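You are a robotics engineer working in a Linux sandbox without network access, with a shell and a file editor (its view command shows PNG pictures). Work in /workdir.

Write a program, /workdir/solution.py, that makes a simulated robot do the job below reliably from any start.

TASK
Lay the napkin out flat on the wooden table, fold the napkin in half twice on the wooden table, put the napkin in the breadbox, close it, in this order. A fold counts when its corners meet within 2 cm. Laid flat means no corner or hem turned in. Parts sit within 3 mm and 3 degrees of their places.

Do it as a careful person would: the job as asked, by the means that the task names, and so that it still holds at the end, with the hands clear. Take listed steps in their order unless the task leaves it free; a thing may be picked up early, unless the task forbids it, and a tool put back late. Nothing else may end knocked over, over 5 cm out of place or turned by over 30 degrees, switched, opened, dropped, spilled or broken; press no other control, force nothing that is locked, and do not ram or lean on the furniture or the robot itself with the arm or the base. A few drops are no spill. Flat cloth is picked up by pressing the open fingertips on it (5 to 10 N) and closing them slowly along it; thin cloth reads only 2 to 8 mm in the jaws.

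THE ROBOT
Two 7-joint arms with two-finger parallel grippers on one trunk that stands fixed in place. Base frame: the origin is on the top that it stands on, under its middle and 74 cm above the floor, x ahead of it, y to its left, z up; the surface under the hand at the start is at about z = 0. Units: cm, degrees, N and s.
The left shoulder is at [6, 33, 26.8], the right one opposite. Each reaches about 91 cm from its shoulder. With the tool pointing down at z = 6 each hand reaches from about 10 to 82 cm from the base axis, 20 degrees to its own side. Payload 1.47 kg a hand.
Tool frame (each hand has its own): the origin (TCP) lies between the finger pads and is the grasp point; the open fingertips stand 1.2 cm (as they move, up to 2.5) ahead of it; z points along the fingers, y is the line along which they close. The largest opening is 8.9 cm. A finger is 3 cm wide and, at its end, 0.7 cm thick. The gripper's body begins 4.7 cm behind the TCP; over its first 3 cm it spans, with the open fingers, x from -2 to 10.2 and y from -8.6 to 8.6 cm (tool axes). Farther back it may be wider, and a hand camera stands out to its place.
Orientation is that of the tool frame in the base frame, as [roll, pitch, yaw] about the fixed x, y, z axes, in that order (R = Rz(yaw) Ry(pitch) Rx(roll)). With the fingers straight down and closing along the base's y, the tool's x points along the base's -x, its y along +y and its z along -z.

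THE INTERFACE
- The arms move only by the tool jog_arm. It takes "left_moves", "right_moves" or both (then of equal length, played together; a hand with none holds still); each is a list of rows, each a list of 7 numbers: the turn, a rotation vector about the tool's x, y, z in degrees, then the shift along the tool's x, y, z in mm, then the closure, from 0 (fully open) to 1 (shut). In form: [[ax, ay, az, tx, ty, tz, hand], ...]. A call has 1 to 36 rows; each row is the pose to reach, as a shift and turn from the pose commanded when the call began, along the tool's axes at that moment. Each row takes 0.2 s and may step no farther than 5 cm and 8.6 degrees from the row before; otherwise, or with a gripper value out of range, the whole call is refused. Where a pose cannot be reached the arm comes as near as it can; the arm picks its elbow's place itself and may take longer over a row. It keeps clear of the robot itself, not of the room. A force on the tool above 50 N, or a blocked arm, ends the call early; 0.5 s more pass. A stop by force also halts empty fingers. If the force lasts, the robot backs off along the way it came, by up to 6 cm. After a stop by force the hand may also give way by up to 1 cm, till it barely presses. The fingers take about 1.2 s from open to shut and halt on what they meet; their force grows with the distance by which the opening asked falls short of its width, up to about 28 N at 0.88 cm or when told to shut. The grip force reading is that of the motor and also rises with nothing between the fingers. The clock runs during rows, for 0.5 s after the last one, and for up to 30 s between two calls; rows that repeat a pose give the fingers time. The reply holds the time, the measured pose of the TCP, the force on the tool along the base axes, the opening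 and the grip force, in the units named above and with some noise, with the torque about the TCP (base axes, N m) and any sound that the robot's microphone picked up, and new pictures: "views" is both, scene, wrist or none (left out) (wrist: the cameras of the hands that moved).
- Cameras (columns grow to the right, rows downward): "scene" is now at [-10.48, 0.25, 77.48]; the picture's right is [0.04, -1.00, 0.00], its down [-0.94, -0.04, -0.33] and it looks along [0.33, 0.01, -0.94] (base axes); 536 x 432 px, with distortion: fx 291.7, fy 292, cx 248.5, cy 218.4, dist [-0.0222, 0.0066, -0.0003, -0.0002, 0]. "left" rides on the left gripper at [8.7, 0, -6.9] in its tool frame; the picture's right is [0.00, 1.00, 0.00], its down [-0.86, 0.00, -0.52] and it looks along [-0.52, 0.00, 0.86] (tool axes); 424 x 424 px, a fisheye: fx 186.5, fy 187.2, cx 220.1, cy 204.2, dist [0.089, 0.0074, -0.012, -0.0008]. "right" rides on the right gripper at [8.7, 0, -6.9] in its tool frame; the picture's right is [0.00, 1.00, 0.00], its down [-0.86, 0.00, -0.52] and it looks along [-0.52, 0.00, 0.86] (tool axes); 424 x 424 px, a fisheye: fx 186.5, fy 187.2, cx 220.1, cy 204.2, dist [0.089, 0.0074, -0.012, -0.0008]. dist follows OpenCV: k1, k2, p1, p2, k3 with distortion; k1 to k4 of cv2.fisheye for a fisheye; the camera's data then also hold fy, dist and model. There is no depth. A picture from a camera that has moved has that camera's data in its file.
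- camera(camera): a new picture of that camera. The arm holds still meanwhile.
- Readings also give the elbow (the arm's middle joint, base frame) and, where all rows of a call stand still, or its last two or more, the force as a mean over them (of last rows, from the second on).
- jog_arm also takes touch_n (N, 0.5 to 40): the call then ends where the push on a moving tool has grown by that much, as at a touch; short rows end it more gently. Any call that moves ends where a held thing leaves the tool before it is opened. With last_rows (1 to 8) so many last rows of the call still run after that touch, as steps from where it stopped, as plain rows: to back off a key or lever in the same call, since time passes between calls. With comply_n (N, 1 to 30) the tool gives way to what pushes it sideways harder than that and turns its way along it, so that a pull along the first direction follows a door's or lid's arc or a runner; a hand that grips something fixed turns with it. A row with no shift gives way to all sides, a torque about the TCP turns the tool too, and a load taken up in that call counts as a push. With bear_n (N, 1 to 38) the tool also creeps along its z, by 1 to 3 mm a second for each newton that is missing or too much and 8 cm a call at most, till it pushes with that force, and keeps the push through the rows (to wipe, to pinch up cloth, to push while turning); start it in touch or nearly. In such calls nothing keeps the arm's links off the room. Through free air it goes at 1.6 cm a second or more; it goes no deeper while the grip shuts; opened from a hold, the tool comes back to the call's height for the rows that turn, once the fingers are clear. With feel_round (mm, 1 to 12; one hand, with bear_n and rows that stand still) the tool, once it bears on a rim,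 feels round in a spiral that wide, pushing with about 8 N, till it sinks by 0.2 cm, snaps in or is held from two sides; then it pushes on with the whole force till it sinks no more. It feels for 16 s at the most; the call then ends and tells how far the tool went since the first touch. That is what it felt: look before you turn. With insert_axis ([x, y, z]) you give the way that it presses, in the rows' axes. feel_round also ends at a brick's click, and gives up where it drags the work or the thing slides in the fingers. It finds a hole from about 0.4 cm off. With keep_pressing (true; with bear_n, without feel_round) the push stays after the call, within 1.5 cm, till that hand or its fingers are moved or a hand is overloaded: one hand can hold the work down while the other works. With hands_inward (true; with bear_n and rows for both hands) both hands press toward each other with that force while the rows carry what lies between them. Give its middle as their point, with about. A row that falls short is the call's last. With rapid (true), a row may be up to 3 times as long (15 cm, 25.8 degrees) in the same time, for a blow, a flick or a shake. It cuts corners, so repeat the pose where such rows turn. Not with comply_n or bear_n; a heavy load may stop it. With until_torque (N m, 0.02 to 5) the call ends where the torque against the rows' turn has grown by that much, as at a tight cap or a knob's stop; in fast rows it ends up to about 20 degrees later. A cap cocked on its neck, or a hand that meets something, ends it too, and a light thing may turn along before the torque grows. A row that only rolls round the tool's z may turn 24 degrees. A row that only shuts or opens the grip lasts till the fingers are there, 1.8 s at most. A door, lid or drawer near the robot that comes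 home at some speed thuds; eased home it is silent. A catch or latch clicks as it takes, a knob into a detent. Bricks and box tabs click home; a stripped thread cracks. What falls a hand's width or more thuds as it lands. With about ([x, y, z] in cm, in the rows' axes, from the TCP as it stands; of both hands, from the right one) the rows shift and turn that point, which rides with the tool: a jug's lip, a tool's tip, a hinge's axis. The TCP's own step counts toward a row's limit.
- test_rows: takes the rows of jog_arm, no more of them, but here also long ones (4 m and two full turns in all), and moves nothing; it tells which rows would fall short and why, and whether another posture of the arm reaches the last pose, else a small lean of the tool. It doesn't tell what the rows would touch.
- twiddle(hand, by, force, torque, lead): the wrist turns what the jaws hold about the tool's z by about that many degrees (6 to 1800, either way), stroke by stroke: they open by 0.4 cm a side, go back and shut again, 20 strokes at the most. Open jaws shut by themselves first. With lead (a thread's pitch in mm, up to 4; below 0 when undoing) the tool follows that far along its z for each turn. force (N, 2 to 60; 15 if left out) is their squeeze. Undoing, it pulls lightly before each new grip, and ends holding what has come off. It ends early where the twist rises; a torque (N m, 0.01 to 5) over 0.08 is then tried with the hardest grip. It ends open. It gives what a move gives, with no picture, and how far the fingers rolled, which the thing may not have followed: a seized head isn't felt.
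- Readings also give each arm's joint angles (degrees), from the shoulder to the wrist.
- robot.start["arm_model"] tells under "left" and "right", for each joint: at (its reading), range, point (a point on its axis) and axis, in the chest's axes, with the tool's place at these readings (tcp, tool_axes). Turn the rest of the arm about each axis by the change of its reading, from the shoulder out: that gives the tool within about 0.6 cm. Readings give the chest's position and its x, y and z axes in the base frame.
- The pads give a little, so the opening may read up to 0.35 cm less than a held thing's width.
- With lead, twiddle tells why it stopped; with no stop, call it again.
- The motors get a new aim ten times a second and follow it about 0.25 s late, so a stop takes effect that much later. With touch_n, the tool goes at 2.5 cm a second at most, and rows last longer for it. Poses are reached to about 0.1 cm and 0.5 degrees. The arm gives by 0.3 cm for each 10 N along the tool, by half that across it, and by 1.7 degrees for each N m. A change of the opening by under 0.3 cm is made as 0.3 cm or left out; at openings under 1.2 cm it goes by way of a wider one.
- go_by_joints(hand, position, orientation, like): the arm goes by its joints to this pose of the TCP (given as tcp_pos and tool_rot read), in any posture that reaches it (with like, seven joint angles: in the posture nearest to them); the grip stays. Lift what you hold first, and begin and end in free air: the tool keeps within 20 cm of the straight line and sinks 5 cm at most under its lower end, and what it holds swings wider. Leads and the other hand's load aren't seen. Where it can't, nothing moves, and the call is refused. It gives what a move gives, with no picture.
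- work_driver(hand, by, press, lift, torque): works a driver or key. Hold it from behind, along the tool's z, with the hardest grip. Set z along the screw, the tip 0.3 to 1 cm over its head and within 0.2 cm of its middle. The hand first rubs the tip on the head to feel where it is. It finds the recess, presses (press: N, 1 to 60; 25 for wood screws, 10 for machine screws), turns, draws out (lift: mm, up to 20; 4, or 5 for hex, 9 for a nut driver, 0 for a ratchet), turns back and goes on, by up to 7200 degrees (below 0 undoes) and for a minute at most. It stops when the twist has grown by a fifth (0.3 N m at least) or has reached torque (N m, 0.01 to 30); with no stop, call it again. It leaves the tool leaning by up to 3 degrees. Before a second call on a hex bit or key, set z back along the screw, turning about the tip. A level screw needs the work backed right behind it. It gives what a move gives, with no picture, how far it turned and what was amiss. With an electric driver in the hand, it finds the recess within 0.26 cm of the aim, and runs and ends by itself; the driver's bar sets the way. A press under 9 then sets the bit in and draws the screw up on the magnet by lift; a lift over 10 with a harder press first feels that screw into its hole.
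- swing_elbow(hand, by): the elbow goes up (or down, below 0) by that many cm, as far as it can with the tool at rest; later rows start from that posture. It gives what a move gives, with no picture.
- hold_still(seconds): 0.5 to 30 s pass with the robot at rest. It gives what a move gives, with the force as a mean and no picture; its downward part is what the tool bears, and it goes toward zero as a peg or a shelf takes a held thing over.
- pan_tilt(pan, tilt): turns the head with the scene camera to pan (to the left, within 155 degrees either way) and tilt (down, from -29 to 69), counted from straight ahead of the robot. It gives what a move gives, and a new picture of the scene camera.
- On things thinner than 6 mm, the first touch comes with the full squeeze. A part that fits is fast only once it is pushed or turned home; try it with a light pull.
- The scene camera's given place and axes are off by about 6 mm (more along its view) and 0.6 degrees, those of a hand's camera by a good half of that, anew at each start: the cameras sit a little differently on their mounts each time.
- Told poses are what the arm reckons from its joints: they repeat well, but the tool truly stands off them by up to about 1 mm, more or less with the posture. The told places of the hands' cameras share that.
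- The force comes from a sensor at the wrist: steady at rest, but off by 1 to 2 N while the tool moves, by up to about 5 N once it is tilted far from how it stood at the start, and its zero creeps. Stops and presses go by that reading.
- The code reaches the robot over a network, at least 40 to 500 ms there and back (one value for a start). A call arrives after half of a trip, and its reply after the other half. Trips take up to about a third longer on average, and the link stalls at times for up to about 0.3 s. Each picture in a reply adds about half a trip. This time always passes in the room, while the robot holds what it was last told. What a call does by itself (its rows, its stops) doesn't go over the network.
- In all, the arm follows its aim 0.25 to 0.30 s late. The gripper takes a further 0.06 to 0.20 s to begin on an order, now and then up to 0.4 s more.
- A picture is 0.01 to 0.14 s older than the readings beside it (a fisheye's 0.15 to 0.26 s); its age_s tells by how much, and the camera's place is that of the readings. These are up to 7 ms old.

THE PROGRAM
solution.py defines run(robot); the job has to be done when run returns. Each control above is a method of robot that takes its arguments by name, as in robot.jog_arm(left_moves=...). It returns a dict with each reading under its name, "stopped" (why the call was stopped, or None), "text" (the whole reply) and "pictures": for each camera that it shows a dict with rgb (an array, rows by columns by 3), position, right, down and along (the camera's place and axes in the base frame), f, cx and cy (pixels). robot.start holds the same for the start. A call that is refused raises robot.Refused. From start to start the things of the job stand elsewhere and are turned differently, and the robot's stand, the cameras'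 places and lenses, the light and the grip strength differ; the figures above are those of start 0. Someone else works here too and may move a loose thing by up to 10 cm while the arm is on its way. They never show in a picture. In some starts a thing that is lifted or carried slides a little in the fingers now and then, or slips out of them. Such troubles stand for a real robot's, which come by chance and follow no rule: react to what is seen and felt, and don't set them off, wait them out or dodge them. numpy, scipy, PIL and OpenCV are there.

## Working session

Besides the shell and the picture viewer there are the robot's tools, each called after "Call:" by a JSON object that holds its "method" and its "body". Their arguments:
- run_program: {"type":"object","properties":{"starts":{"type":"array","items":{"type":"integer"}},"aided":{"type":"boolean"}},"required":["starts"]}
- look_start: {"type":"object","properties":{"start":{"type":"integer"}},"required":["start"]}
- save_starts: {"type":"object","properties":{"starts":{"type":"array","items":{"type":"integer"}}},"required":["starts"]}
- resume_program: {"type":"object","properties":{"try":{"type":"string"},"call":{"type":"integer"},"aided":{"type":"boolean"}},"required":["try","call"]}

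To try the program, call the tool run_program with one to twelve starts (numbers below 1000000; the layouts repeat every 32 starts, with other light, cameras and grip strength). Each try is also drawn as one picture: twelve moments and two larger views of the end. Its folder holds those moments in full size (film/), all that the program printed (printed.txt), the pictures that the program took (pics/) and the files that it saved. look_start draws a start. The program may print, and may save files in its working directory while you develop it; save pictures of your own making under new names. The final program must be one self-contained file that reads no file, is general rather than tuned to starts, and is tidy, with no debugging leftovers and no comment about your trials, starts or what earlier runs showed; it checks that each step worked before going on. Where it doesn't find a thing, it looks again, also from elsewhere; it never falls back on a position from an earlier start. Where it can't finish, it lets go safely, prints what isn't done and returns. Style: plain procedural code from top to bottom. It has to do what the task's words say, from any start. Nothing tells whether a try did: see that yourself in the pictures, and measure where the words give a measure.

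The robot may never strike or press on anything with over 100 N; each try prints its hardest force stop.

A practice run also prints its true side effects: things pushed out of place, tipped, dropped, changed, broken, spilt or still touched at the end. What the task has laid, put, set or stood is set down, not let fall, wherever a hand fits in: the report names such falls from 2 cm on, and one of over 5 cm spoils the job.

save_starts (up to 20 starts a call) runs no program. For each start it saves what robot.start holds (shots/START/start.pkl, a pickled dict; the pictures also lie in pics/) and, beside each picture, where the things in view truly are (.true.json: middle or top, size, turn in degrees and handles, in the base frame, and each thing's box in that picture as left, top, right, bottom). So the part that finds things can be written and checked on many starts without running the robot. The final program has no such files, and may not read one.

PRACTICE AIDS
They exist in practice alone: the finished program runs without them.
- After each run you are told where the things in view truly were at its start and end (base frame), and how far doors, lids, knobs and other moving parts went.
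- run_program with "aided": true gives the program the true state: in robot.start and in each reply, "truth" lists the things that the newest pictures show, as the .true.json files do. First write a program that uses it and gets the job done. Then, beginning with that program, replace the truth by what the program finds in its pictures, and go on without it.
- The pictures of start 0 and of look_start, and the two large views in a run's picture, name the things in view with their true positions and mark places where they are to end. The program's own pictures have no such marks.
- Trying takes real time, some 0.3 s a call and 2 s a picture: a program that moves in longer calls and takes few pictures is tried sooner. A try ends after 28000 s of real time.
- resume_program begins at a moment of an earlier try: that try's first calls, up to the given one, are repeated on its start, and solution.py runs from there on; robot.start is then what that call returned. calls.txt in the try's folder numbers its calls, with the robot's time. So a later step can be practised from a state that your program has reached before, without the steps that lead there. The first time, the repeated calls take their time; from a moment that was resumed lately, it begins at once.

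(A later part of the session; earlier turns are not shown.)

```bash
cd /workdir/dev; sed -n 1,520p main.py
```

```text
CLOTH, NEAR = 33.6, 23.0
TAIL, RIDGE, SKEW = 1.2, 3.7, 50
BITE = TAIL + RIDGE


SIDES = (("left", 1), ("right", -1))
CORNERS = (45, 135, -135, -45)


class Trouble(Exception):
    pass


def at(q, z):
    return np.r_[q[:2], z, q[3:]]


def off(q, xy, dz=0.0):
    return q + np.r_[xy, dz, 0, 0, 0]


def width(h):
    return S["last"][h + "_grip_width"]


def picture(h, tag):
    pic = corrected(note(S["robot"].camera(camera=h))["pictures"][h], S["mount"][h])
    keep(pic, tag)
    return pic


def go(h, pose, grip=None):
    """Through free air to the pose; by the joints if the elbow has wandered or the turn is long."""
    if h == "left" and pose[1] < S["right"][1] + 24 and S["right"][1] > -44:
        rise()
        go("right", P([29, -50], 22, -45), 0)
    joints = S["last"][h + "_joint angles"]
    if abs(joints[2]) > 40 or abs(joints[4]) > 50 or abs(twist(h, pose, pose[3]) - twist(h, S[h], S[h][3])) > 150:
        swing(h, pose)
    grips = None if grip is None else {h: grip}
    if move({h: [pose, pose]}, 4.5, 8.3, curved=True, grips=grips)["stopped"]:
        raise Trouble(f"the {h} hand was stopped on its way")
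    if np.linalg.norm(S[h][:3] - pose[:3]) > 1.5:
        swing(h, pose)
        if np.linalg.norm(S[h][:3] - pose[:3]) > 1.5:
            raise Trouble(f"the {h} hand can't get to {pose[:3].round()}")
        move({h: pose}, grips=grips)


def rise(z=14):
    """Lifts the low hands; the right one first comes out from under the left arm."""
    if S["right"][1] > 26:
        move({"right": at(off(S["right"], [3, 22 - S["right"][1]]), max(S["right"][2], 8))})
    low = {h: at(S[h], z) for h in HANDS if S[h][2] < z - 3}
    if low:
        move(low)


def park_right():
    if S["right"][1] > -44 and np.abs(S["right"] - P([32, -24], 20, -45)).max() > 1.5:
        go("right", P([32, -24], 20, -45), 0)


def zone():
    """The free stretch of table between the box and the lid."""
    half = lambda q: SIDE / 2 * np.abs(unit(q[2])).sum()
    return S["box"][1] + half(S["box"]), S["lid"][1] - half(S["lid"])


def update_things(view):
    for name, top in (("box", RIM), ("lid", PLATE)):
        if np.linalg.norm(view["eye"][:2] - S[name][:2]) < 48:
            score, place = find_square(view, top, S[name])
            if score > 0.27:
                if np.linalg.norm(place[:2] - S[name][:2]) > 2:
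                    log("   MOVED", name, S[name].round(1), place.round(1), round(score, 2))
                S[name] = place


def look(tag, xy=None, z=27, cam=0):
    rise()
    park_right()
    go("left", P([37, zone()[0] + 20] if xy is None else xy, z, cam), 0)
    view = top_view(picture("left", tag), 0.4)
    show(tag); nap()
    return view


def survey_table():
    S["mount"] = {}
    move({"left": shifted("left", dz=0.2), "right": P([36, -16], 28, 150)}, grips={"left": 0, "right": 0})
    swing("right", P([34, -26], 24, -20))
    swing("left", P([40, 2], 30, 0))
    for h in HANDS:
        pic = snap(h, "mount")
        error, quality = mount_error(pic)
        log("mount", h, error.round(2), round(quality, 2))
        S["mount"][h] = error if quality > 0.25 else np.zeros(3)
    for y in (2, 50, 25, 65, -15):
        go("left", P([40, y], 30, 0))
        view = top_view(picture("left", "zone"), 0)
        for near in ([40, y - 16], [40, y + 6]):
            place = find_square(view, 3, find_square(view, 3, near)[1])[1]
            name = "lid" if find_knob(view, place, 7)[0] > 0.3 else "box"
            score, place = find_square(view, PLATE if name == "lid" else RIM, place)
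            log("  square", name, round(score, 2), place.round(1))
            if score > 0.35 and name not in S:
                S[name] = place
        if "edge" not in S and "box" in S and far_edge(view, S["box"][1] + 17, S["box"][1] + 42):
            S["edge"] = far_edge(view, S["box"][1] + 17, S["box"][1] + 42) - 0.8
        if cloth_mask(view).any():
            S["seen"] = outline(cloth_mask(view)).mean(0)
        if all(k in S for k in ("box", "lid", "edge")):
            log("  table", S["box"], S["lid"], S["edge"]); lid_truth()
            return True
    return False


def over(xy):
    """Where the left hand best looks down on a place from."""
    out = np.asarray(xy) - BASE["left"]
    if xy[1] > 42 and xy[0] < 28:
        return BASE["left"] + unit(min(angle(out), 85) - 5) * max(31, np.linalg.norm(out)), 22, min(angle(out), 85) + 65
    return np.array([np.clip(xy[0], 36, 45), max(xy[1], -20)]), 27, 0


def find_napkin(tag):
    """The rim of the napkin, from a view that shows as much of it as can be had."""
    best = None
    for place in (S.pop("seen", None), None, np.array([12.0, 58.0]), np.array([34.0, -10.0]), np.array([40.0, 55.0])):
        for _ in range(2):
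            view = look(tag, *(() if place is None else over(place)))
            update_things(view)
            mask = cloth_mask(view)
            if mask.sum() * RES**2 < 25:
                break
            rim = survey(view, mask)
            if best is None or rim["seen"].mean() > best["seen"].mean():
                best = rim
            if rim["seen"].mean() > 0.93:
                return rim
            place = (rim["rim"].min(0) + rim["rim"].max(0)) / 2
        if best is not None:
            return best
    raise Trouble("the napkin is not in sight")


def surface(xy):
    """Height of what lies under a fingertip here, or None where a finger can't press."""
    for name, inner, top in (("box", SIDE / 2 - 3, 0.6), ("lid", SIDE / 2 + 1, PLATE)):
        d = np.abs(np.array([unit(S[name][2]), unit(S[name][2] + 90)]) @ (xy - S[name][:2])).max()
        if d < inner:
            return None if name == "lid" and d < 5 else top
        if name == "box" and d < SIDE / 2 + 2:
            return None
    return None if xy[0] > S["edge"] + 0.3 else 0.0


def can_pinch(h, tip, out):
    xy = tip - BITE * unit(out)
    heights = [surface(xy), surface(tip - unit(out) * TAIL)]
    clear = np.linalg.norm(xy) > 14 and (np.linalg.norm(xy - BASE["right"]) > 20 if h == "left" else xy[1] < 27)
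    return None not in heights and heights[0] == heights[1] and 19.5 < np.linalg.norm(xy - BASE[h]) < 73 and clear


def hold(h, xy, z, cam):
    """Like air, within the wrist's range; a hand leans away from its own base when close to it, the right one also from the left arm."""
    roll = twist(h, S[h], S[h][3]) + wrap(twist(h, xy, cam) - twist(h, S[h], S[h][3]))
    out = xy - BASE[h]
    pose = air(h, xy, z, angle(out) + np.clip(roll, -162, 162))
    pose[4:] += unit(angle(out)) * 2.4 * max(0, NEAR - np.hypot(np.linalg.norm(out), z - 3))
    if h == "right" and xy[0] < 36:
        pose[5] = min(pose[5], -np.clip(xy[1] - 26, 0, 10))
    return pose


def level(h, xy, cam):
    """The lean that a hand needs to get down here, laid along its camera's bearing so that both fingertips stay level."""
    out = xy - BASE[h]
    lean = air(h, xy, 3, cam)[4:] + unit(angle(out)) * 2.4 * max(0, NEAR - np.linalg.norm(out))
    share = lean @ unit(cam) / (np.linalg.norm(lean) + 1e-9)
    return unit(cam) * np.linalg.norm(lean) * share / max(share**2, 0.4)


def descend(poses):
    move({h: at(q, 7.5) for h, q in poses.items()})
    move(poses, 1.0, touch_n=10)
    if any(np.linalg.norm(S[h][:3] - q[:3]) > 1.2 for h, q in poses.items()):
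        show("short", *poses)
        raise Trouble("a hand could not get down to the napkin")


def reach_over(spots, opening, rolls=None):
    """Brings each hand over its spot, given with its camera's bearing, and gives the poses that are just above the cloth."""
    close = len(spots) == 2 and np.linalg.norm(spots["left"][0] - spots["right"][0]) < 16
    poses = {h: P(xy, (surface(xy) or 0) + 3.2, cam, level(h, xy, cam) + 8 * (close and h == "left") * unit(cam) + (rolls[h] if rolls else 0)) for h, (xy, cam) in spots.items()}
    rise(11)
    for h in HANDS:
        if h in poses:
            go(h, at(poses[h], 11), closure(opening))
    return poses


def press(hands, opening):
    """Presses the open fingertips down and rolls each hand until both of its fingers bear."""
    rest, half = S["last"], opening / 2 + 0.35
    roll, gain = dict.fromkeys(hands, 0.0), dict.fromkeys(hands, 2.8)
    for rows in (6, 3, 3, 3, 3):
        r = play({h: [S[h] + np.r_[0, 0, 0, 0, roll[h] * unit(S[h][3] + 90)]] * rows for h in hands}, bear_n=8)
        shares = {}
        for h in hands:
            f, m = (np.subtract(r[h + key], rest[h + key]) for key in ("_force", "_moment"))
            shares[h] = (100 * np.array([-m[1], m[0]]) - 2.3 * f[:2]) @ unit(S[h][3] + 90) / max(f[2], 3) / half
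            gain[h] /= 2 if shares[h] * roll[h] > 0.1 else 1
            roll[h] = -gain[h] / half * np.clip(shares[h], -1, 1)
        log("     press", *(f"{h} {shares[h]:.2f} z {S[h][2]:.2f}" for h in hands))
        if max(map(abs, shares.values())) < 0.45:
            break


def gather(drifts, start, end=0.0):
    """Closes the pressed fingers along the cloth, or opens them; each hand drifts so far for each cm that it closes."""
    for _ in range(3):
        widths = [*np.linspace(start, end, int(abs(start - end) / 0.5) + 2)[1:], end]
        paths = {h: [off(S[h], drift * (start - w)) for w in widths] for h, drift in drifts.items()}
        if not play(paths, {h: [closure(w) for w in widths] for h in drifts}, bear_n=8)["stopped"]:
            break
        start = min(map(width, drifts))
    show("gathered", *drifts)


def pinch(tips, ridge=RIDGE, tail=TAIL, lean=0.0):
    """tips: for each hand, a tip of the cloth, the bearing in which it points, and the bearing of the hand's camera. The outer finger presses on the tip and draws it to the inner one. A hand that comes up empty bites deeper."""
    outs = {h: unit(tips[h][1]) for h in tips}
    poses = reach_over({h: (xy - outs[h] * (tail + ridge / 2), cam) for h, (xy, _, cam) in tips.items()}, ridge, {h: lean * outs[h] for h in tips})
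    descend(poses)
    empty = list(tips)
    for tries in range(3):
        opening = ridge + 0.9 * tries
        if tries:
            move({h: [shifted(h, dz=1.5)] for h in empty})
            let_go(empty, opening)
            move({h: off(poses[h], -outs[h] * tries * (1.3 if tail > 0 else 0.45), 0.4) for h in empty}, 1.0)
        press(empty, opening)
        gather({h: -0.45 * outs[h] for h in empty}, opening)
        S["out"].update({h: tips[h][1] - S[h][3] for h in empty})
        empty = [h for h in tips if width(h) < 0.05]
        if not empty:
            return
        log("   EMPTY", empty)
    nap()
    raise Trouble("a pinch came up empty")


def outward(h):
    """The bearing of the tip that this hand holds."""
    return S[h][3] + S["out"][h]


def carry(goals, step=4.0, **kw):
    r = move(goals, step, **kw)
    if (r["stopped"] and "touch_n" not in kw) or any(width(h) < 0.05 for h in goals):
        show("lost", *goals)
        raise Trouble("the napkin was lost or a hand was stopped")


def let_go(hands, opening=3.0):
    play({h: [S[h]] for h in hands}, grips={h: closure(opening) for h in hands})


def unpinch(hands, opening=RIDGE + 1.2):
    """The pinch in reverse: presses the fingertips down, the outer one the harder, and draws the ridge flat."""
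    move({h: np.r_[S[h][:4], level(h, S[h][:2], S[h][3]) + 1.2 * unit(outward(h))] for h in hands})
    play({h: [S[h]] * 5 for h in hands}, bear_n=4)
    widths = [0, *np.linspace(0, opening, 9)[1:], opening]
    play({h: [off(S[h], unit(outward(h)) * w * 0.47) for w in widths] for h in hands}, {h: [closure(w) for w in widths] for h in hands}, bear_n=4)
    show("unpinched", *hands)
    move({h: shifted(h, dz=9) for h in hands}, step=2.5)


def recover():
    """Sets down whatever is still held and opens the hands."""
    try:
        set_down()
    except Trouble:
        pass
    let_go(HANDS)


def set_down():
    held = [h for h in HANDS if S["grip"][h] > 0.97 and width(h) > 0.1]
    if any(S[h][2] > 7 for h in held):
        h = held[0]
        let_go([other for other in HANDS if other != h])
        if h == "left":
            move({"right": shifted("right", dy=-8, dz=max(0, 14 - S["right"][2]))})
            park_right()
            draw_in()
        else:
            move({"left": shifted("left", dy=8, dz=max(0, 14 - S["left"][2]))})
            go("left", P([42, zone()[0] + 52], 24, 0))
            y, cam = zone()[0] + 14, S[h][3]
            move({h: [air(h, [S["edge"] + dx, y], z, cam) for dx, z in ((-14, 42), (3, 38), (3, 26), (-8, 15), (-36, 4.5))]})
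    elif held and max(S[h][2] for h in held) < 3.6:
        unpinch(held)


def cam_for(h, tip, out):
    """The camera's bearing for a pinch: the one that keeps it ahead of the hands in the carry, if the wrist allows."""
    cam = out - 90 * dict(SIDES)[h]
    return cam if abs(twist(h, tip, cam)) < 150 else cam + 180


def lift(z):
    """The left hand's way up with what it holds, clear of its own shoulder."""
    q = S["left"]
    out = q[:2] - BASE["left"]
    return [at(q, min(q[2] + 10, z)), air("left", BASE["left"] + unit(angle(out)) * np.clip(np.linalg.norm(out), 34, 45), z, q[3])]


def draw_in():
    """Hangs what the left hand holds over the table's far edge and draws it in, so that its lowest corner comes to lie free."""
    h, y0 = "left", zone()[0]
    start, end = np.array([S["edge"] + 4, y0 + 36]), np.array([S["edge"] - 37, y0 + 5.5])
    carry({h: lift(47) + [air(h, start, 45, 10)]}, 4.5, curved=True)
    carry({h: [air(h, start + (end - start) * t, z, 10 - 50 * t) for t, z in ((0, 28), (0.25, 17), (0.6, 9), (1, 4.5))]}, 4)
    S["used"] = S["used"][:1] + [end]


def drape(tip, out):
    pinch({"left": (tip, out, cam_for("left", tip, out))}, 4.6)
    S["used"] = [tip]
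    draw_in()
    let_go(["left"])


def abreast(mid, z, line, gap, cams):
    """Both hands on a line of this bearing from the right one to the left one."""
    return {h: hold(h, mid + side * unit(line) * gap / 2, z, cams[h]) + np.r_[0, 0, 0, 0, unit(cams[h]) * 9 * (gap < 16 and h == "left")] for h, side in (("left", 1), ("right", -1))}


def together(*stages):
    return {h: [s[h] for s in stages] for h in HANDS}


def line_of(right, left):
    return 90 + wrap(angle(left[:2] - right[:2]) - 90)


def span():
    """The middle between the hands, the bearing from the right one to the left one, and their distance."""
    return (S["left"][:2] + S["right"][:2]) / 2, line_of(S["right"], S["left"]), np.linalg.norm(S["left"][:2] - S["right"][:2])


def middle():
    """Where the napkin is laid out: along the far edge, with all its corners in reach."""
    return np.array([S["edge"] - 17.8, max(zone()[0] + 20, min(33, 33 - 1.6 * (S["edge"] - 54.3)))])


def spread(side, skew, widest=0.0):
    """Hangs the napkin between the hands, draws it taut up to the widest gap, and lays it out: toward the far edge (side 1) or from over it (side -1). skew: the bearing of the held tips from the held edge's outer side."""
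    mid, line, gap = span()
    turns = {h: wrap(90 - 90 * side + side * s * skew - outward(h)) for h, s in SIDES}
    cams = {h: S[h][3] for h in HANDS}
    stage = lambda xy, z, t, slack=0.4: abreast(np.array(xy), z, line + (90 - line) * t, gap - slack, {h: cams[h] + turns[h] * t for h in HANDS})
    centre = middle()
    centre[1] = max(centre[1], zone()[0] + 5 + max(gap, widest) / 2)
    first = mid + 10 * side * unit(line + 90)
    first[0] = np.clip(first[0], 28, 46)
    high = np.array([S["edge"] - (24 if side > 0 else 12), centre[1]])
    carry(together(stage(mid, 7, 0), stage(first, 23, 0.5), stage(high, 35, 1)), 3)
    if widest > gap + 1:
        r = move(stage(high, 35, 1, gap - widest), 0.25, touch_n=2.5)
        log("   stretch", round(gap, 1), "to", round(span()[2], 1), "of", round(widest, 1), bool(r["stopped"])); show("taut", *HANDS)
        gap = span()[2] - 0.6 * bool(r["stopped"])
    end = centre + [side * (CLOTH / 2 - BITE * unit(skew)[0]), max(0, 13 - gap / 2)]
    end[0] = max(end[0], 22)
    hang = np.array([max(21.5, end[0] - 32) if side > 0 else S["edge"] + 3, end[1]])
    carry(together(stage(hang, 36, 1), stage(hang, 36, 1)), 3)
    path = ((0, 34.5), (0.08, 32.5), (0.22, 29.5), (0.53, 20), (0.84, 9)) if side > 0 else ((0, 25), (0.22, 17), (0.7, 8))
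    carry(together(*[stage(hang + (end - hang) * t, z, 1) for t, z in path], stage(end - [1.3 * side, 0], 5, 1, 0.2), stage(end, 3.4, 1, 0)), 3)
    show("down", *HANDS)
    unpinch(HANDS)


def corner_near(rim, guess, out, span=7.0):
    """Where the two edges that leave a corner meet, or None if they aren't seen."""
    normals, levels = [], []
    for side in (1, -1):
        t, n = unit(out + 180 + 45 * side), unit(out - 45 * side)
        s, d = (rim - guess) @ t, (rim - guess) @ n
        near = (s > 2.5) & (s < span) & (np.abs(d) < np.minimum(s - 0.5, 3.5))
        if near.sum() < 10:
            return None
        normals.append(n)
        levels.append(guess @ n + np.median(d[near]))
    return np.linalg.solve(normals, levels)


def sides_of(corners):
    c = np.array([corners[out] for out in CORNERS])
    return np.linalg.norm(c - np.roll(c, -1, 0), axis=1)


def rectangle(rim):
    """The corners of a roughly oblong rim by their bearings, its yaw, its four sides, and how far each corner's tip falls short."""
    if len(rim) < 100:
        raise Trouble("the napkin is not in sight")
    box = cv2.boxPoints(cv2.minAreaRect(rim.astype(np.float32))).astype(float)
    yaw = wrap(angle(box[1] - box[0]), 90)
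    corners, short = {}, {}
    for out in CORNERS:
        c = box[np.argmax(box @ unit(out + yaw))]
        for _ in range(2):
            better = corner_near(rim, c, out + yaw, 9)
            c = c if better is None else better
        corners[out], short[out] = c, c @ unit(out + yaw) - (rim @ unit(out + yaw)).max()
    c, sides = np.array(list(corners.values())), sides_of(corners)
    area = cv2.contourArea(rim.astype(np.float32))
    dent = max(cv2.pointPolygonTest(c.astype(np.float32), tuple(map(float, p)), True) for p in rim[::3])
    log("   rect", {k: v.round(1).tolist() for k, v in corners.items()}, "yaw", round(yaw), "sides", sides.round(1), "short", np.round(list(short.values()), 1), "area", round(area), "dent", round(dent, 1))
    return {"corners": corners, "yaw": yaw, "sides": sides, "short": short, "area": area, "dent": dent}


def nearly_open(r):
    return 29 < r["sides"].min() and r["sides"].max() < 38 and r["area"] > 1020


def lies_open(r):
    return r["sides"].min() > 32.2 and r["area"] > 1090 and r["dent"] < 1.6 and max(r["short"].values()) < 1.7


def lies_well(r):
    """Whether the hands can get at it for the first fold."""
    c = r["corners"]
    return abs(r["yaw"]) < 15 and all(can_pinch(h, c[out * s], out * s + r["yaw"]) for h, s in SIDES for out in (45, 135))


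def corner_close(corner, out):
    """A corner as seen from straight above and near, how far its tip falls short of it, and how short or blunt the tip is."""
    go("left", P(corner - 8 * unit(out), 12, out), 0)
    rim = outline(cloth_mask(top_view(picture("left", f"c{out:.0f}"), 0.1)))
    for _ in range(2):
        better = corner_near(rim, corner, out, 8)
        if better is None or np.linalg.norm(rim - better, axis=1).min() > 6:
            return corner, 3.0, 3.0
        corner = better
    near = rim[np.linalg.norm(rim - corner, axis=1) < 7]
    short = (corner - near) @ unit(out)
    blunt = np.ptp(near[short < short.min() + 0.4] @ unit(out + 90))
    log("     corner", round(out), "short %.2f blunt %.2f" % (short.min(), blunt))
    return corner, short.min(), max(short.min(), blunt - 1.05)


def stroke(corner, out):
    """Pins a corner with one finger and strokes its curled tip flat with the other."""
    h, spot = "left", corner - 4.2 * unit(out)
    descend(reach_over({h: (spot, cam_for(h, spot, out))}, 1.2, {h: -1.5 * unit(out)}))
    widths = [1.2] * 5 + [2, 3, 4, 5, 6, 6]
    play({h: [off(S[h], unit(out) * (w - 1.2) / 2) for w in widths]}, grips={h: [closure(w) for w in widths]}, bear_n=3)
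    show("stroked", h)
    move({h: shifted(h, dz=7)}, 3.5)


def inspect(r):
    """The rectangle again, with each corner looked at closely and stroked if it is curled, and the flaw that is left at each."""
    corners, short, flaws = {}, {}, {}
    for c in (135, 45, -45, -135):
        corners[c], short[c], flaws[c] = corner_close(r["corners"][c], c + r["yaw"])
        if 0.8 < flaws[c] < 2.0:
            log("   curled", c, round(flaws[c], 2)); nap()
            stroke(corners[c], c + r["yaw"])
            corners[c], short[c], flaws[c] = corner_close(corners[c], c + r["yaw"])
    log("   close", {k: v.round(1).tolist() for k, v in corners.items()}, "flaws", np.round(list(flaws.values()), 2), "sides", sides_of(corners).round(1), "diag", np.round([np.linalg.norm(corners[c] - corners[c - 180]) - short[c] - short[c - 180] for c in (45, 135)], 2)); nap()
    return {**r, "corners": corners, "short": short, "sides": sides_of(corners)}, flaws


def square_up(r):
    """Pulls the shorter diagonal till both are alike, or the folds' corners would pass each other by; tells whether it had to."""
    c = {out: xy - r["short"][out] * unit(out + r["yaw"]) for out, xy in r["corners"].items()}
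    (least, a), (most, _) = sorted((np.linalg.norm(c[a] - c[a - 180]), a) for a in (45, 135))
    if most - least < 0.8:
        return False
    outs = {"left": angle(c[a] - c[a - 180]), "right": angle(c[a - 180] - c[a])}
    spots = {h: c[end] - 4.0 * unit(outs[h]) for h, end in (("left", a), ("right", a - 180))}
    descend(reach_over({h: (spots[h], cam_for(h, spots[h], outs[h])) for h in HANDS}, 0.4))
    play({h: [S[h]] * 5 for h in HANDS}, bear_n=4)
    pull = np.linspace(0, (most - least) / 4 + 0.25, 7)[[1, 2, 3, 4, 5, 6, 6, 6]]
    play({h: [off(S[h], unit(outs[h]) * t) for t in pull] for h in HANDS}, bear_n=4)
    show("pulled", *HANDS)
    move({h: shifted(h, dz=6) for h in HANDS}, 2.5)
    return True


def open_hem(r, turned):
    """The hem by which to draw an open napkin in. The table's edge combs the two trailing corners out; taking the right hem brings each corner round to them in turn."""
    doubtful = turned + [c for i, c in enumerate(CORNERS) if r["sides"][[i - 1, i]].max() < CLOTH - 0.5]
    for face in (180, -90) if -45 in doubtful and -135 not in doubtful else (-90, 180):
        pair = {}
        for h, s in SIDES:
            c = wrap(face - 45 * s)
            pair[h] = (r["corners"][c] - unit(c + r["yaw"]) * np.clip(r["short"][c] - 0.6, 0, 6), face + r["yaw"] - s * SKEW)
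        if all(can_pinch(h, *pair[h]) for h in HANDS) and line_of(pair["right"][0], pair["left"][0]) < 197:
            return pair


def assign(a, b):
    """The ways in which the two hands can take these two tips, each with the side to which the edge from a to b then faces."""
    for (right, left), side in (((a, b), 1), ((b, a), -1)):
        line = line_of(right[0], left[0])
        if -20 < line < 197 and can_pinch("right", *right) and can_pinch("left", *left):
            yield {"right": right, "left": left}, side, abs(line - 90)


def best_hem(sv):
    """The best hem on the rim that the two hands can take: its score, their tips with the bearings for the pinches, the side to which it faces, and its length."""
    o, n = sv["rim"], len(sv["rim"])
    ends = tips(sv, 35)
```

```bash
cd /workdir/dev; sed -n 520,961p main.py
```

```text
    ends = tips(sv, 35)
    best = (0, None, 0, 0)
    for a in ends:
        for b in ends:
            i, j = a["i"], b["i"]
            run = np.arange(i, i + (j - i) % n) % n
            length, chord = 0.2 * len(run), np.linalg.norm(o[j] - o[i])
            if not 23 < chord < 35.5 or length > min(chord / 0.86, 38):
                continue
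            share = sv["hem"][run[10:-10]].mean()
            score, grips = share - 0.04 * abs(chord - 33), []
            for t, way in ((a, 1), (b, -1)):
                along = angle(o[(t["i"] + 40 * way) % n] - o[(t["i"] + 8 * way) % n])
                diagonal = along + 180 + way * 45
                tip = corner_near(o, t["at"] + 0.5 * unit(diagonal), diagonal)
                short = 2.0 if tip is None else (tip - t["at"]) @ unit(diagonal)
                square = abs(short - 0.5) < 0.6 and t["bend"] < 105
                score += min(t["runs"][way > 0], 8) / 60 - 0.1 * np.clip(short - 0.8, 0, 1.5)
                grips.append((tip, along + 180 + way * (90 - SKEW)) if square else (t["at"] - 0.3 * unit(t["out"]), t["out"]))
            log("   hem?", o[i].round(1), o[j].round(1), round(chord, 1), round(share, 2), round(score, 2))
            for pair, side, turn in assign(*grips):
                merit = score - 0.0007 * turn - 0.06 * side - 0.08 * (side == S.get("side"))
                if share > 0.6 and merit > best[0]:
                    best = (merit, pair, side, chord)
    return best


def long_way(sv):
    """The two ends of a napkin that lies drawn out along its diagonal, one of them a little way along a hem, so that the two flaps between them are unlike."""
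    o, n = sv["rim"], len(sv["rim"])
    far = np.linalg.norm(o[::3, None] - o[::3], axis=2)
    if far.max() < 36:
        return None
    ends = [3 * i for i in np.unravel_index(far.argmax(), far.shape)]
    options = []
    for i, j in (ends, ends[::-1]):
        for way in (1, -1):
            run = min((hem_from(sv, j, way) - j) * way % n, 45)
            k = (j + way * run) % n
            axis = angle(o[k] - o[i])
            out = axis if run < 25 else axis + wrap(sv["heading"][(k - 8 * way) % n] - 90 - axis) * 0.7
            for pair, _, _ in assign((o[i] + 0.3 * unit(axis), axis + 180), (o[k] - 0.3 * unit(out), out)):
                options.append((run + 15 * (np.linalg.norm(o[j] - S["used"][-1]) > 15), pair))
    return max(options, key=lambda t: t[0])[1] if options else None


def best_tip(sv):
    """The place to hang the napkin from, a free corner if there is one, and its bearing."""
    o = sv["rim"]
    centre = o.mean(0)
    options = [(t["at"], t["out"], min(t["bend"], 90) / 10 + np.minimum(t["runs"], 7).sum()) for t in tips(sv, 40)]
    options += [(o[i], sv["heading"][i] - 90, -10) for i in range(0, len(o), 10)]
    options += [(p + unit(out) * BITE, out, -30) for p in (centre + o[::20]) / 2 for out in (0, 90)]
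    merit = lambda t: t[2] + 0.5 * np.linalg.norm(t[0] - centre) + (1.5 if centre[0] < 24 else 0) * (t[0][0] - centre[0]) - 2 * max(0, 22 - np.linalg.norm(t[0] - BITE * unit(t[1]) - BASE["left"])) - 12 * sum(np.linalg.norm(t[0] - q) < 8 for q in S["used"])
    options = [t for t in options if can_pinch("left", t[0], t[1])]
    if not options:
        raise Trouble("no part of the napkin can be reached")
    return max(options, key=merit)[:2]


def take(pair):
    pinch({h: (*grip, cam_for(h, *grip)) for h, grip in pair.items()})


def lay_flat(last=None):
    """Works the napkin open until it lies flat and square, and gives its rectangle."""
    before = pulls = ease = 0
    while S["rounds"] > 0 and time.time() - S["t0"] < S["real"]:
        S["rounds"] -= 1
        try:
            if zone()[1] < middle()[1] + 20 and (last or zone()[1] - zone()[0] < 46):
                push_lid_aside()
            sv = find_napkin("u%02d" % (ROUNDS - S["rounds"]))
            r = rectangle(sv["rim"])
            turned = [c for c, short in r["short"].items() if short > 1.6]
            if lies_open(r) and lies_well(r):
                r, flaws = inspect(r)
                turned = [c for c in CORNERS if flaws[c] > 0.97 + ease / 3]
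                if not turned and pulls < 2 and square_up(r):
                    log("-> square")
                    pulls += 1
                    continue
                if not turned and min(r["sides"].min() + 0.25, (r["sides"][:2] + r["sides"][2:]).min() / 2) > 33.25 - ease:
                    return r
                ease = min(ease + 0.12, 0.6)
            merit, hem, side, chord = best_hem(sv)
            ends = long_way(sv) if last == "drape" else None
            pair = open_hem(r, turned) if nearly_open(r) else None
            if pair:
                log("-> open", turned, pair)
                last, before, pulls, S["side"] = "spread", 0, 0, -1
                take(pair)
                spread(-1, SKEW)
            elif hem and r["area"] > 340 and (last or r["area"] > 450) and merit > (0.58 if ends else 0.45) and (last != "spread" or r["area"] > min(before + 40, 950)):
                log("-> spread", round(merit, 2), side, hem)
                last, before, S["side"] = "spread", r["area"], side
                take(hem)
                spread(side, SKEW, (chord < 32) * (CLOTH - 2 * BITE * unit(SKEW)[1]))
            elif ends:
                log("-> long way", ends)
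                last, S["side"] = "long", 0
                take(ends)
                spread(-1, 90, min(span()[2] + 5, 38))
            else:
                tip, out = best_tip(sv)
                log("-> drape", tip.round(1), round(out))
                last = "drape"
                drape(tip, out)
        except Trouble as e:
            log("   TROUBLE:", e)
            before = 0
            recover()
    raise Trouble("the napkin would not lie flat")


def overview(tag, xy, z):
    view = look(tag, xy, z)
    update_things(view)
    return {**rectangle(outline(cloth_mask(view))), "view": view}


def waves(view, spot, across):
    """The check pattern on each side of a spot as a complex number, its phase counted from the spot along this bearing."""
    u, v = np.meshgrid(3.4 + np.arange(40) * CHECK / 20, np.arange(-1.1, 1.2, 0.2))
    found = []
    for s in (u, -u):
        pts = spot + s[..., None] * unit(across) + v[..., None] * unit(across + 90)
        red, seen = np.minimum(sample(view["red"], pts), 0.7), sample(view["ok"], pts) > 0.9
        red = (red - (red * seen).sum() / (seen.sum() + 1)) * seen
        found.append((red * np.exp(-2j * np.pi * s / CHECK)).mean())
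    return np.array(found)


def waves_under(h, spot, across):
    return waves(top_view(picture(h, "ridge"), 0.3), spot, across)


def drift(before, now, gathered):
    """How far the line between the two sides has gone to the left, when each should have come in by half of what was gathered."""
    moved = wrap(np.angle(before / (now + 1e-9)) * CHECK / (2 * np.pi) + [gathered / 2, -gathered / 2], CHECK)
    log("   servo moved", (moved - [gathered / 2, -gathered / 2]).round(2), "amp", abs(before).round(2), abs(now).round(2))
    return moved.mean() * (abs(now).min() > 0.02)


def in_place(hands):
    return dict.fromkeys(hands, np.zeros(2))


def lengths(tag):
    if "truth" in S:
        k = np.array(S["truth"]["napkin"]["own_corners"])[:, :2] - S["right"][:2]
        _, line, gap = span()
        a, b = k @ unit(line), k @ unit(line + 90)
        if gap > 20:
            log("  == true", tag, *(f"{h} w {width(h)} off {(b[m].max() + b[m].min()) / 2:+.2f} long {np.ptp(b[m]):.1f} k {a[m][b[m].argmin()] - a[m][b[m].argmax()]:+.1f} |" for h, m in (("left", a > 15), ("right", a < 15))))
        else:
            log("  == true", tag, "w", width("left"), width("right"), "off", np.round([(b[i] + b[j]) / 2 for i, j in ((0, 1), (2, 3), (0, 3), (1, 2)) if abs(b[i] - b[j]) > 10], 2), "along", a.round(1), "across", b.round(1))


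def take_middle(r):
    """Pinches the napkin up along its middle line, which runs between two rows of checks. A hand to which one side has come more than the other, or which holds a pleat, smooths it out and begins again."""
    ends = {h: (r["corners"][45 * s] + r["corners"][135 * s]) / 2 for h, s in SIDES}
    line = angle(ends["left"] - ends["right"])
    across, spots = unit(line + 90), {h: ends[h] - 1.7 * s * unit(line) for h, s in SIDES}
    poses, todo, before, lead = reach_over({h: (spots[h], line) for h in HANDS}, 5.2), HANDS, {}, dict.fromkeys(HANDS, 0.0)
    for tries in range(6):
        for h in todo:
            before[h] = waves_under(h, spots[h], line + 90)
            mid = -np.angle(-before[h].prod()) * CHECK / (4 * np.pi)
            before[h] = before[h] * np.exp(2j * np.pi * mid / CHECK)
            spots[h] = spots[h] + mid * across
            poses[h][:2] = spots[h] + (lead[h] - 0.1) * across
            log("   aim", h, round(mid, 2), spots[h].round(2))
        lengths("hover")
        descend({h: poses[h] for h in todo})
        press(todo, 5.2)
        gather(in_place(todo), 5.2)
        misses = {h: drift(before[h], waves_under(h, S[h][:2], line + 90), 4.7 - width(h)) - 0.1 for h in todo}
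        log("  == misses", {h: round(m, 2) for h, m in misses.items()}); lengths("pinched")
        todo = [h for h in todo if abs(misses[h]) > 0.25 + 0.04 * tries or not 0.05 < width(h) < 0.6 + 0.1 * tries or tries < S.get("force", 0)]
        if not todo:
            return
        for h in todo:
            lead[h] += 0.4 * np.clip(misses[h], -0.6, 0.6)
        gather(in_place(todo), 0, 5.2)
        move({h: [shifted(h, dz=1), at(poses[h], 9), at(poses[h], 9)] for h in todo})
    raise Trouble("the napkin could not be taken by its middle")


def take_strip(r):
    """Gathers the strip into a ridge midway between its open corners. A low ridge comes first, so that the layers bend together; the checks then show where the line has gone, and the hands gather the rest from there."""
    c = r["corners"]
    line = angle(0.7 * (c[45] - c[-45]) + 0.3 * (c[135] - c[-135])) - 90
    far = (c[45] + c[-45]) / 2
    spots = {"left": far - 1.7 * unit(line), "right": far + (((c[135] + c[-135]) / 2 - far) @ unit(line) + 1.7) * unit(line)}
    log("   spots", spots, round(line, 1))
    poses = reach_over({h: (spots[h], line + 90 - 90 * s) for h, s in SIDES}, 5.6)
    descend(poses)
    press(HANDS, 5.6)
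    gather(in_place(HANDS), 5.6, 3.0)
    play({h: [shifted(h, dz=0.3), shifted(h, dz=0.9), shifted(h, dz=2.5)] for h in HANDS}, dict.fromkeys(HANDS, closure(3.4)))
    move({h: [at(poses[h], 9)] * 2 for h in HANDS}, grips=dict.fromkeys(HANDS, closure(8.6)))
    for h in HANDS:
        poses[h] = off(poses[h], unit(line + 90) * (0.2 + drift(waves(r["view"], spots[h], line + 90), waves_under(h, spots[h], line + 90), 2.2)))
    lengths("hover")
    descend(poses)
    press(HANDS, 8.6)
    gather(in_place(HANDS), 8.6)
    if S.get("peek"):
        log("  == misses", {h: round(drift(waves(r["view"], spots[h], line + 90), waves_under(h, S[h][:2], line + 90), 10.2 - width(h)), 2) for h in HANDS}); lengths("pinched")
    if min(map(width, HANDS)) < 0.05:
        raise Trouble("a pinch came up empty")


def held_line(pull=0.3):
    """Gives a function for the two hands' poses as they carry a line between them: its middle, height and bearing, and the hands' lean."""
    (_, line, gap), cams = span(), {h: S[h][3] for h in HANDS}
    return lambda xy, z, to, lean=(0, 0), pull=pull: {h: q + np.r_[0, 0, 0, 0, lean] for h, q in abreast(np.asarray(xy, float), z, to, gap + pull, {h: cams[h] + to - line for h in HANDS}).items()}


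def leave(way, tall):
    """Lets go of a ridge and lays it over this way with the back finger, like a flap."""
    let_go(HANDS, 3.6)
    arc = [(0, 2.35 + tall)] + [(1.7 + tall * c, 2.35 + tall * s) for c, s in map(unit, (80, 55, 35, 18))]
    move({h: [at(off(S[h], along * unit(way)), z) for along, z in arc + [(arc[-1][0], 10)]] for h in HANDS}, 1.5)


def state(tag, new=True):
    if S.get("peek"):
        if new:
            picture("left", tag)
        if "truth" in S:
            k = np.array(S["truth"]["napkin"]["own_corners"])
            log("  ==", tag, "call", S["n"], "w", width("left"), width("right"), "k0", k[0], "rel0", (k[1:] - k[0]).round(1).tolist(), "top", S["truth"]["napkin"]["top_z"], "max", pairs()[5].round(1))


def fold_once(r):
    """Lifts the napkin by its middle line and draws it in over the table's far edge, which combs the halves together."""
    take_middle(r)
    (mid, line, _), stage = span(), held_line()
    x, y = S["edge"], zone()[0] + 19.5
    if S.get("force"):
        for z in (4.5, 7, 11):
            carry(stage(mid, z, line)); picture("left", "up"); lengths(z)
    carry(together(stage(mid, 19, line), stage([x + 3, y], 20, 90), stage([x + 3, y], 20, 90)), 2.5); state("Ah")
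    carry(together(*[stage([x + s, y], z, 90) for s, z in ((3, 9), (-1, 6.5), (-8, 4.4), (-16.5, 3.4))]), 2); state("Ad")
    leave(180, 1.5)
    r = overview("Aend", [x - 14, y], 24); state("Ae", False)
    return r


def fold_again(r):
    """Lifts the strip by its middle and trails it down toward the box."""
    take_strip(r); state("Bp", False)
    (mid, line, _), stage = span(), held_line()
    y = zone()[0] + 10.5
    run = np.clip(27 - y, 15, 19)
    x = max(S["box"][0], min(42, 38 + 2 * (y + run - 26)))
    carry(together(stage(mid, 18.5, line), stage([x, y + run], 18.5, 0), stage([x, y + run], 18.5, 0)), 2.5); state("Bh")
    carry(together(*[stage([x, y + run * t], z, 0) for t, z in ((1, 16.2), (0.62, 14.2), (0.36, 10.3), (0.13, 5.6), (0, 3.3))]), 2); state("Bd")
    leave(-90, 3.4)
    r = overview("Bend", [x - 4, y + 2], 18); state("Be", False)
    return r


def stow(r):
    """Takes the folded napkin by the very edge of its last fold and draws it into the box over the left rim."""
    ends = {"left": r["corners"][-45], "right": r["corners"][-135]}
    line = angle(ends["left"] - ends["right"])
    pinch({h: (ends[h] - 2.0 * s * unit(line), line - 90, line + 90 - 90 * s) for h, s in SIDES}, 3.3, -1.4, 5); state("Cp")
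    (mid, line, _), stage = span(), held_line(0.2)
    box, yaw = S["box"][:2], S["box"][2]
    left = unit(yaw + 90)
    carry(together(stage(mid - 0.3 * left, 5.5, line), stage(box + 14.5 * left, 8.5, yaw), stage(box + 10 * left, 8.7, yaw)), 2); state("Cr")
    carry(together(*[stage(box + s * left, z, yaw, lean * left) for s, z, lean in ((4, 7, 4), (-3, 4.6, 10), (-8, 3.5, 12), (-8, 3.5, 12))]), 2); state("Cd")
    let_go(HANDS, 1.8)
    move({h: shifted(h, dy=1.5, dz=12) for h in HANDS}, 2.5)
    go("left", P(box - [4, 0], 19, 0), 0)
    pic = picture("left", "Cend"); state("Ce", False); lid_truth()
    return rectangle(outline(cloth_mask(top_view(pic, 1.0))))


def in_box_axes(xy):
    """How far from the box's middle, by the larger of the two ways along its walls."""
    return np.abs((xy - S["box"][:2]) @ unit(S["box"][2] + np.array([0, 90]))).max(-1)


def measure(name):
    """The top of the box or lid as fit_square gives it, seen from straight above."""
    for tries in range(5):
        z = RIM if name == "box" else np.interp(in_box_axes(S["lid"][:2]), [0.5, 1, 11, 13, 23, 24], PLATE + np.array([RIM - 0.6, RIM, RIM, 3, 2.5, 0]))
        spot, high = S[name][:2] - [4, 0], 10 * (tries == 2)
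        go("left", P(spot, z + 14 + high, 0), 0)
        pic = picture("left", name)
        seen, knob = find_knob(top_view(pic, z + KNOB), S["lid"], 16 + high) if name == "lid" else (0, None)
        score, place = find_square(top_view(pic, 0), z, *((knob, 3) if seen > 0.3 else (S[name], 12 + high)))
        fit = fit_square(pic, place[:2], place[2], z) if score > 0.25 else None
        log("   measure", name, round(seen, 2), round(score, 2), place.round(1), None if fit is None else fit.round(2)); lid_truth()
        if score > 0.25:
            S[name] = place if fit is None else fit[:3]
        if fit is not None and not high and np.linalg.norm(fit[:2] - [4, 0] - spot) < 2.5:
            return fit
    raise Trouble(f"the {name} can't be made out")


def take_lid():
    """Grips the lid's knob, and gives the height of the hand at which the lid would stand on the table."""
    for _ in range(4):
        fit = measure("lid")
        pose = P(fit[:2] - KNOB * np.radians(fit[4:]) / 2, fit[3] + KNOB - 0.2, fit[2])
        move({"left": at(pose, pose[2] + 4.5)}, grips={"left": closure(6.5)})
        if not move({"left": pose}, 1.0, touch_n=5)["stopped"]:
            play({"left": [S["left"]] * 2}, grips={"left": 1})
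            show("knob", "left")
            if 2.6 < width("left") < 3.7:
                return S["left"][2] - (fit[3] - PLATE) * (fit[3] > PLATE + 0.6)
        leave_lid()
    raise Trouble("the lid's knob was missed")


def leave_lid():
    S["lid"][:2] = S["left"][:2]
    let_go(["left"], 6.5)
    move({"left": shifted("left", dz=6)})


def push_lid_aside():
    """Slides the lid to the left, to make room for the napkin."""
    rise()
    park_right()
    take_lid()
    move({"left": shifted("left", dy=middle()[1] + 22 - zone()[1])}, 2.5)
    leave_lid()


def beside_box(z):
    return P(S["box"][:2] + (SIDE + 2.5) * unit(S["box"][2] + 90), z, S["box"][2])


def set_lid_beside(low):
    """Takes the held lid off the box and stands it on the table next to it."""
    carry({"left": [at(S["left"], low + RIM + 0.8), beside_box(low + RIM + 0.8), beside_box(low + 1.5)]}, 3)
    move({"left": beside_box(low - 0.5)}, 0.4, touch_n=3)


def seat_lid(low):
    """Carries the held lid over the box, lines it up by sight, and works it down into the rim; tells whether it sank in."""
    h, box = "left", S["box"]
    above = P(box[:2], low + RIM + 0.8, box[2])
    carry({h: [at(S[h], low + 0.8), beside_box(low + 0.8), beside_box(above[2]), above, above]}, 3)
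    for _ in range(4):
        fit = fit_square(picture(h, "held"), S[h][:2], S[h][3], S[h][2] - low + PLATE)
        log("   held", None if fit is None else fit.round(2), S[h].round(2)); lid_truth()
        if fit is None:
            break
        miss = box - fit[:3]
        if np.linalg.norm(miss[:2]) < 0.06 and abs(miss[2]) < 0.4:
            break
        goal = S[h] + [miss[0], miss[1], 0, miss[2], 0, 0]
        carry({h: [goal, goal]})
    carry({h: at(S[h], low + RIM - 1.2)}, 0.3, touch_n=3)
    show("touch", h)
    play({h: [S[h] + [*0.2 * unit(a), 0, 0.6 * unit(2 * a)[1], 0, 0] for a in range(0, 720, 45)] + [S[h]]}, bear_n=4)
    show("wiggled", h); log("   sunk", round(S[h][2] - low - RIM, 2))
    return S[h][2] < low + RIM - 0.3


def close_box():
    """Puts the lid on the box; tells whether it is seen to sit in place."""
    for _ in range(7):
        try:
            if in_box_axes(S["lid"][:2]) < SIDE:
                set_lid_beside(take_lid())
                leave_lid()
            box = measure("box")
            low = take_lid()
            sunk = seat_lid(low)
            if not sunk:
                set_lid_beside(low)
            leave_lid()
            if sunk:
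                miss = measure("lid") - box
                log("   seat", miss.round(2))
                if np.linalg.norm(miss[:2]) < 0.3 and abs(miss[2]) < 2.5 and miss[3] < 0.92 and np.linalg.norm(miss[4:]) < 1.3:
                    return True
        except Trouble as e:
            log("   TROUBLE:", e)
            if S["grip"]["left"] > 0.97:
                if width("left") > 2:
                    move({"left": at(S["left"], 3.5)}, 0.5, touch_n=3)
                leave_lid()
    return False


ROUNDS = 16


def pairs():
    k = np.array(S["truth"]["napkin"]["own_corners"])
    return np.sort(np.linalg.norm(k[:, None] - k, axis=2)[np.triu_indices(4, 1)])


def run(robot):
    begin(robot)
    S.update(rounds=ROUNDS, real=1700, t0=time.time(), used=[], peek=True, out={})
    if not survey_table():
        print("not found")
        return
    job()


def is_strip(r):
    s = r["sides"]
    return abs(r["yaw"]) < 15 and all(16 < s[i] < 18.3 and 32.5 < s[i + 1] < 35.6 for i in (0, 2)) and r["dent"] < 1.6


def is_packet(r):
    return abs(r["yaw"]) < 25 and 15.5 < r["sides"].min() and r["sides"].max() < 20 and r["dent"] < 2.2


def is_stowed(r):
    return 15 < r["sides"].min() and r["sides"].max() < 21 and in_box_axes(np.array(list(r["corners"].values()))).max() < SIDE / 2 - 0.2


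def job():
    steps = ((lambda r: lay_flat(), lambda r: True), (fold_once, is_strip), (fold_again, is_packet), (stow, is_stowed))
    done, r = 0, None
    while done < len(steps) and (done or S["rounds"] > 0 and time.time() - S["t0"] < S["real"]):
        step, check = steps[done]
        try:
            r = step(r)
            done = done + 1 if check(r) else 0
        except Trouble as e:
            log("   TROUBLE:", e)
            recover()
            r = rectangle(find_napkin("again")["rim"])
            S["rounds"] -= 1
            done = 3 if done == 3 and S["rounds"] > -3 and is_packet(r) and in_box_axes(r["corners"][-45]) > SIDE / 2 + 1.5 else 0
        log("DONE", done)
    if done == len(steps):
        log("CLOSED", close_box())
    rise(18)
```

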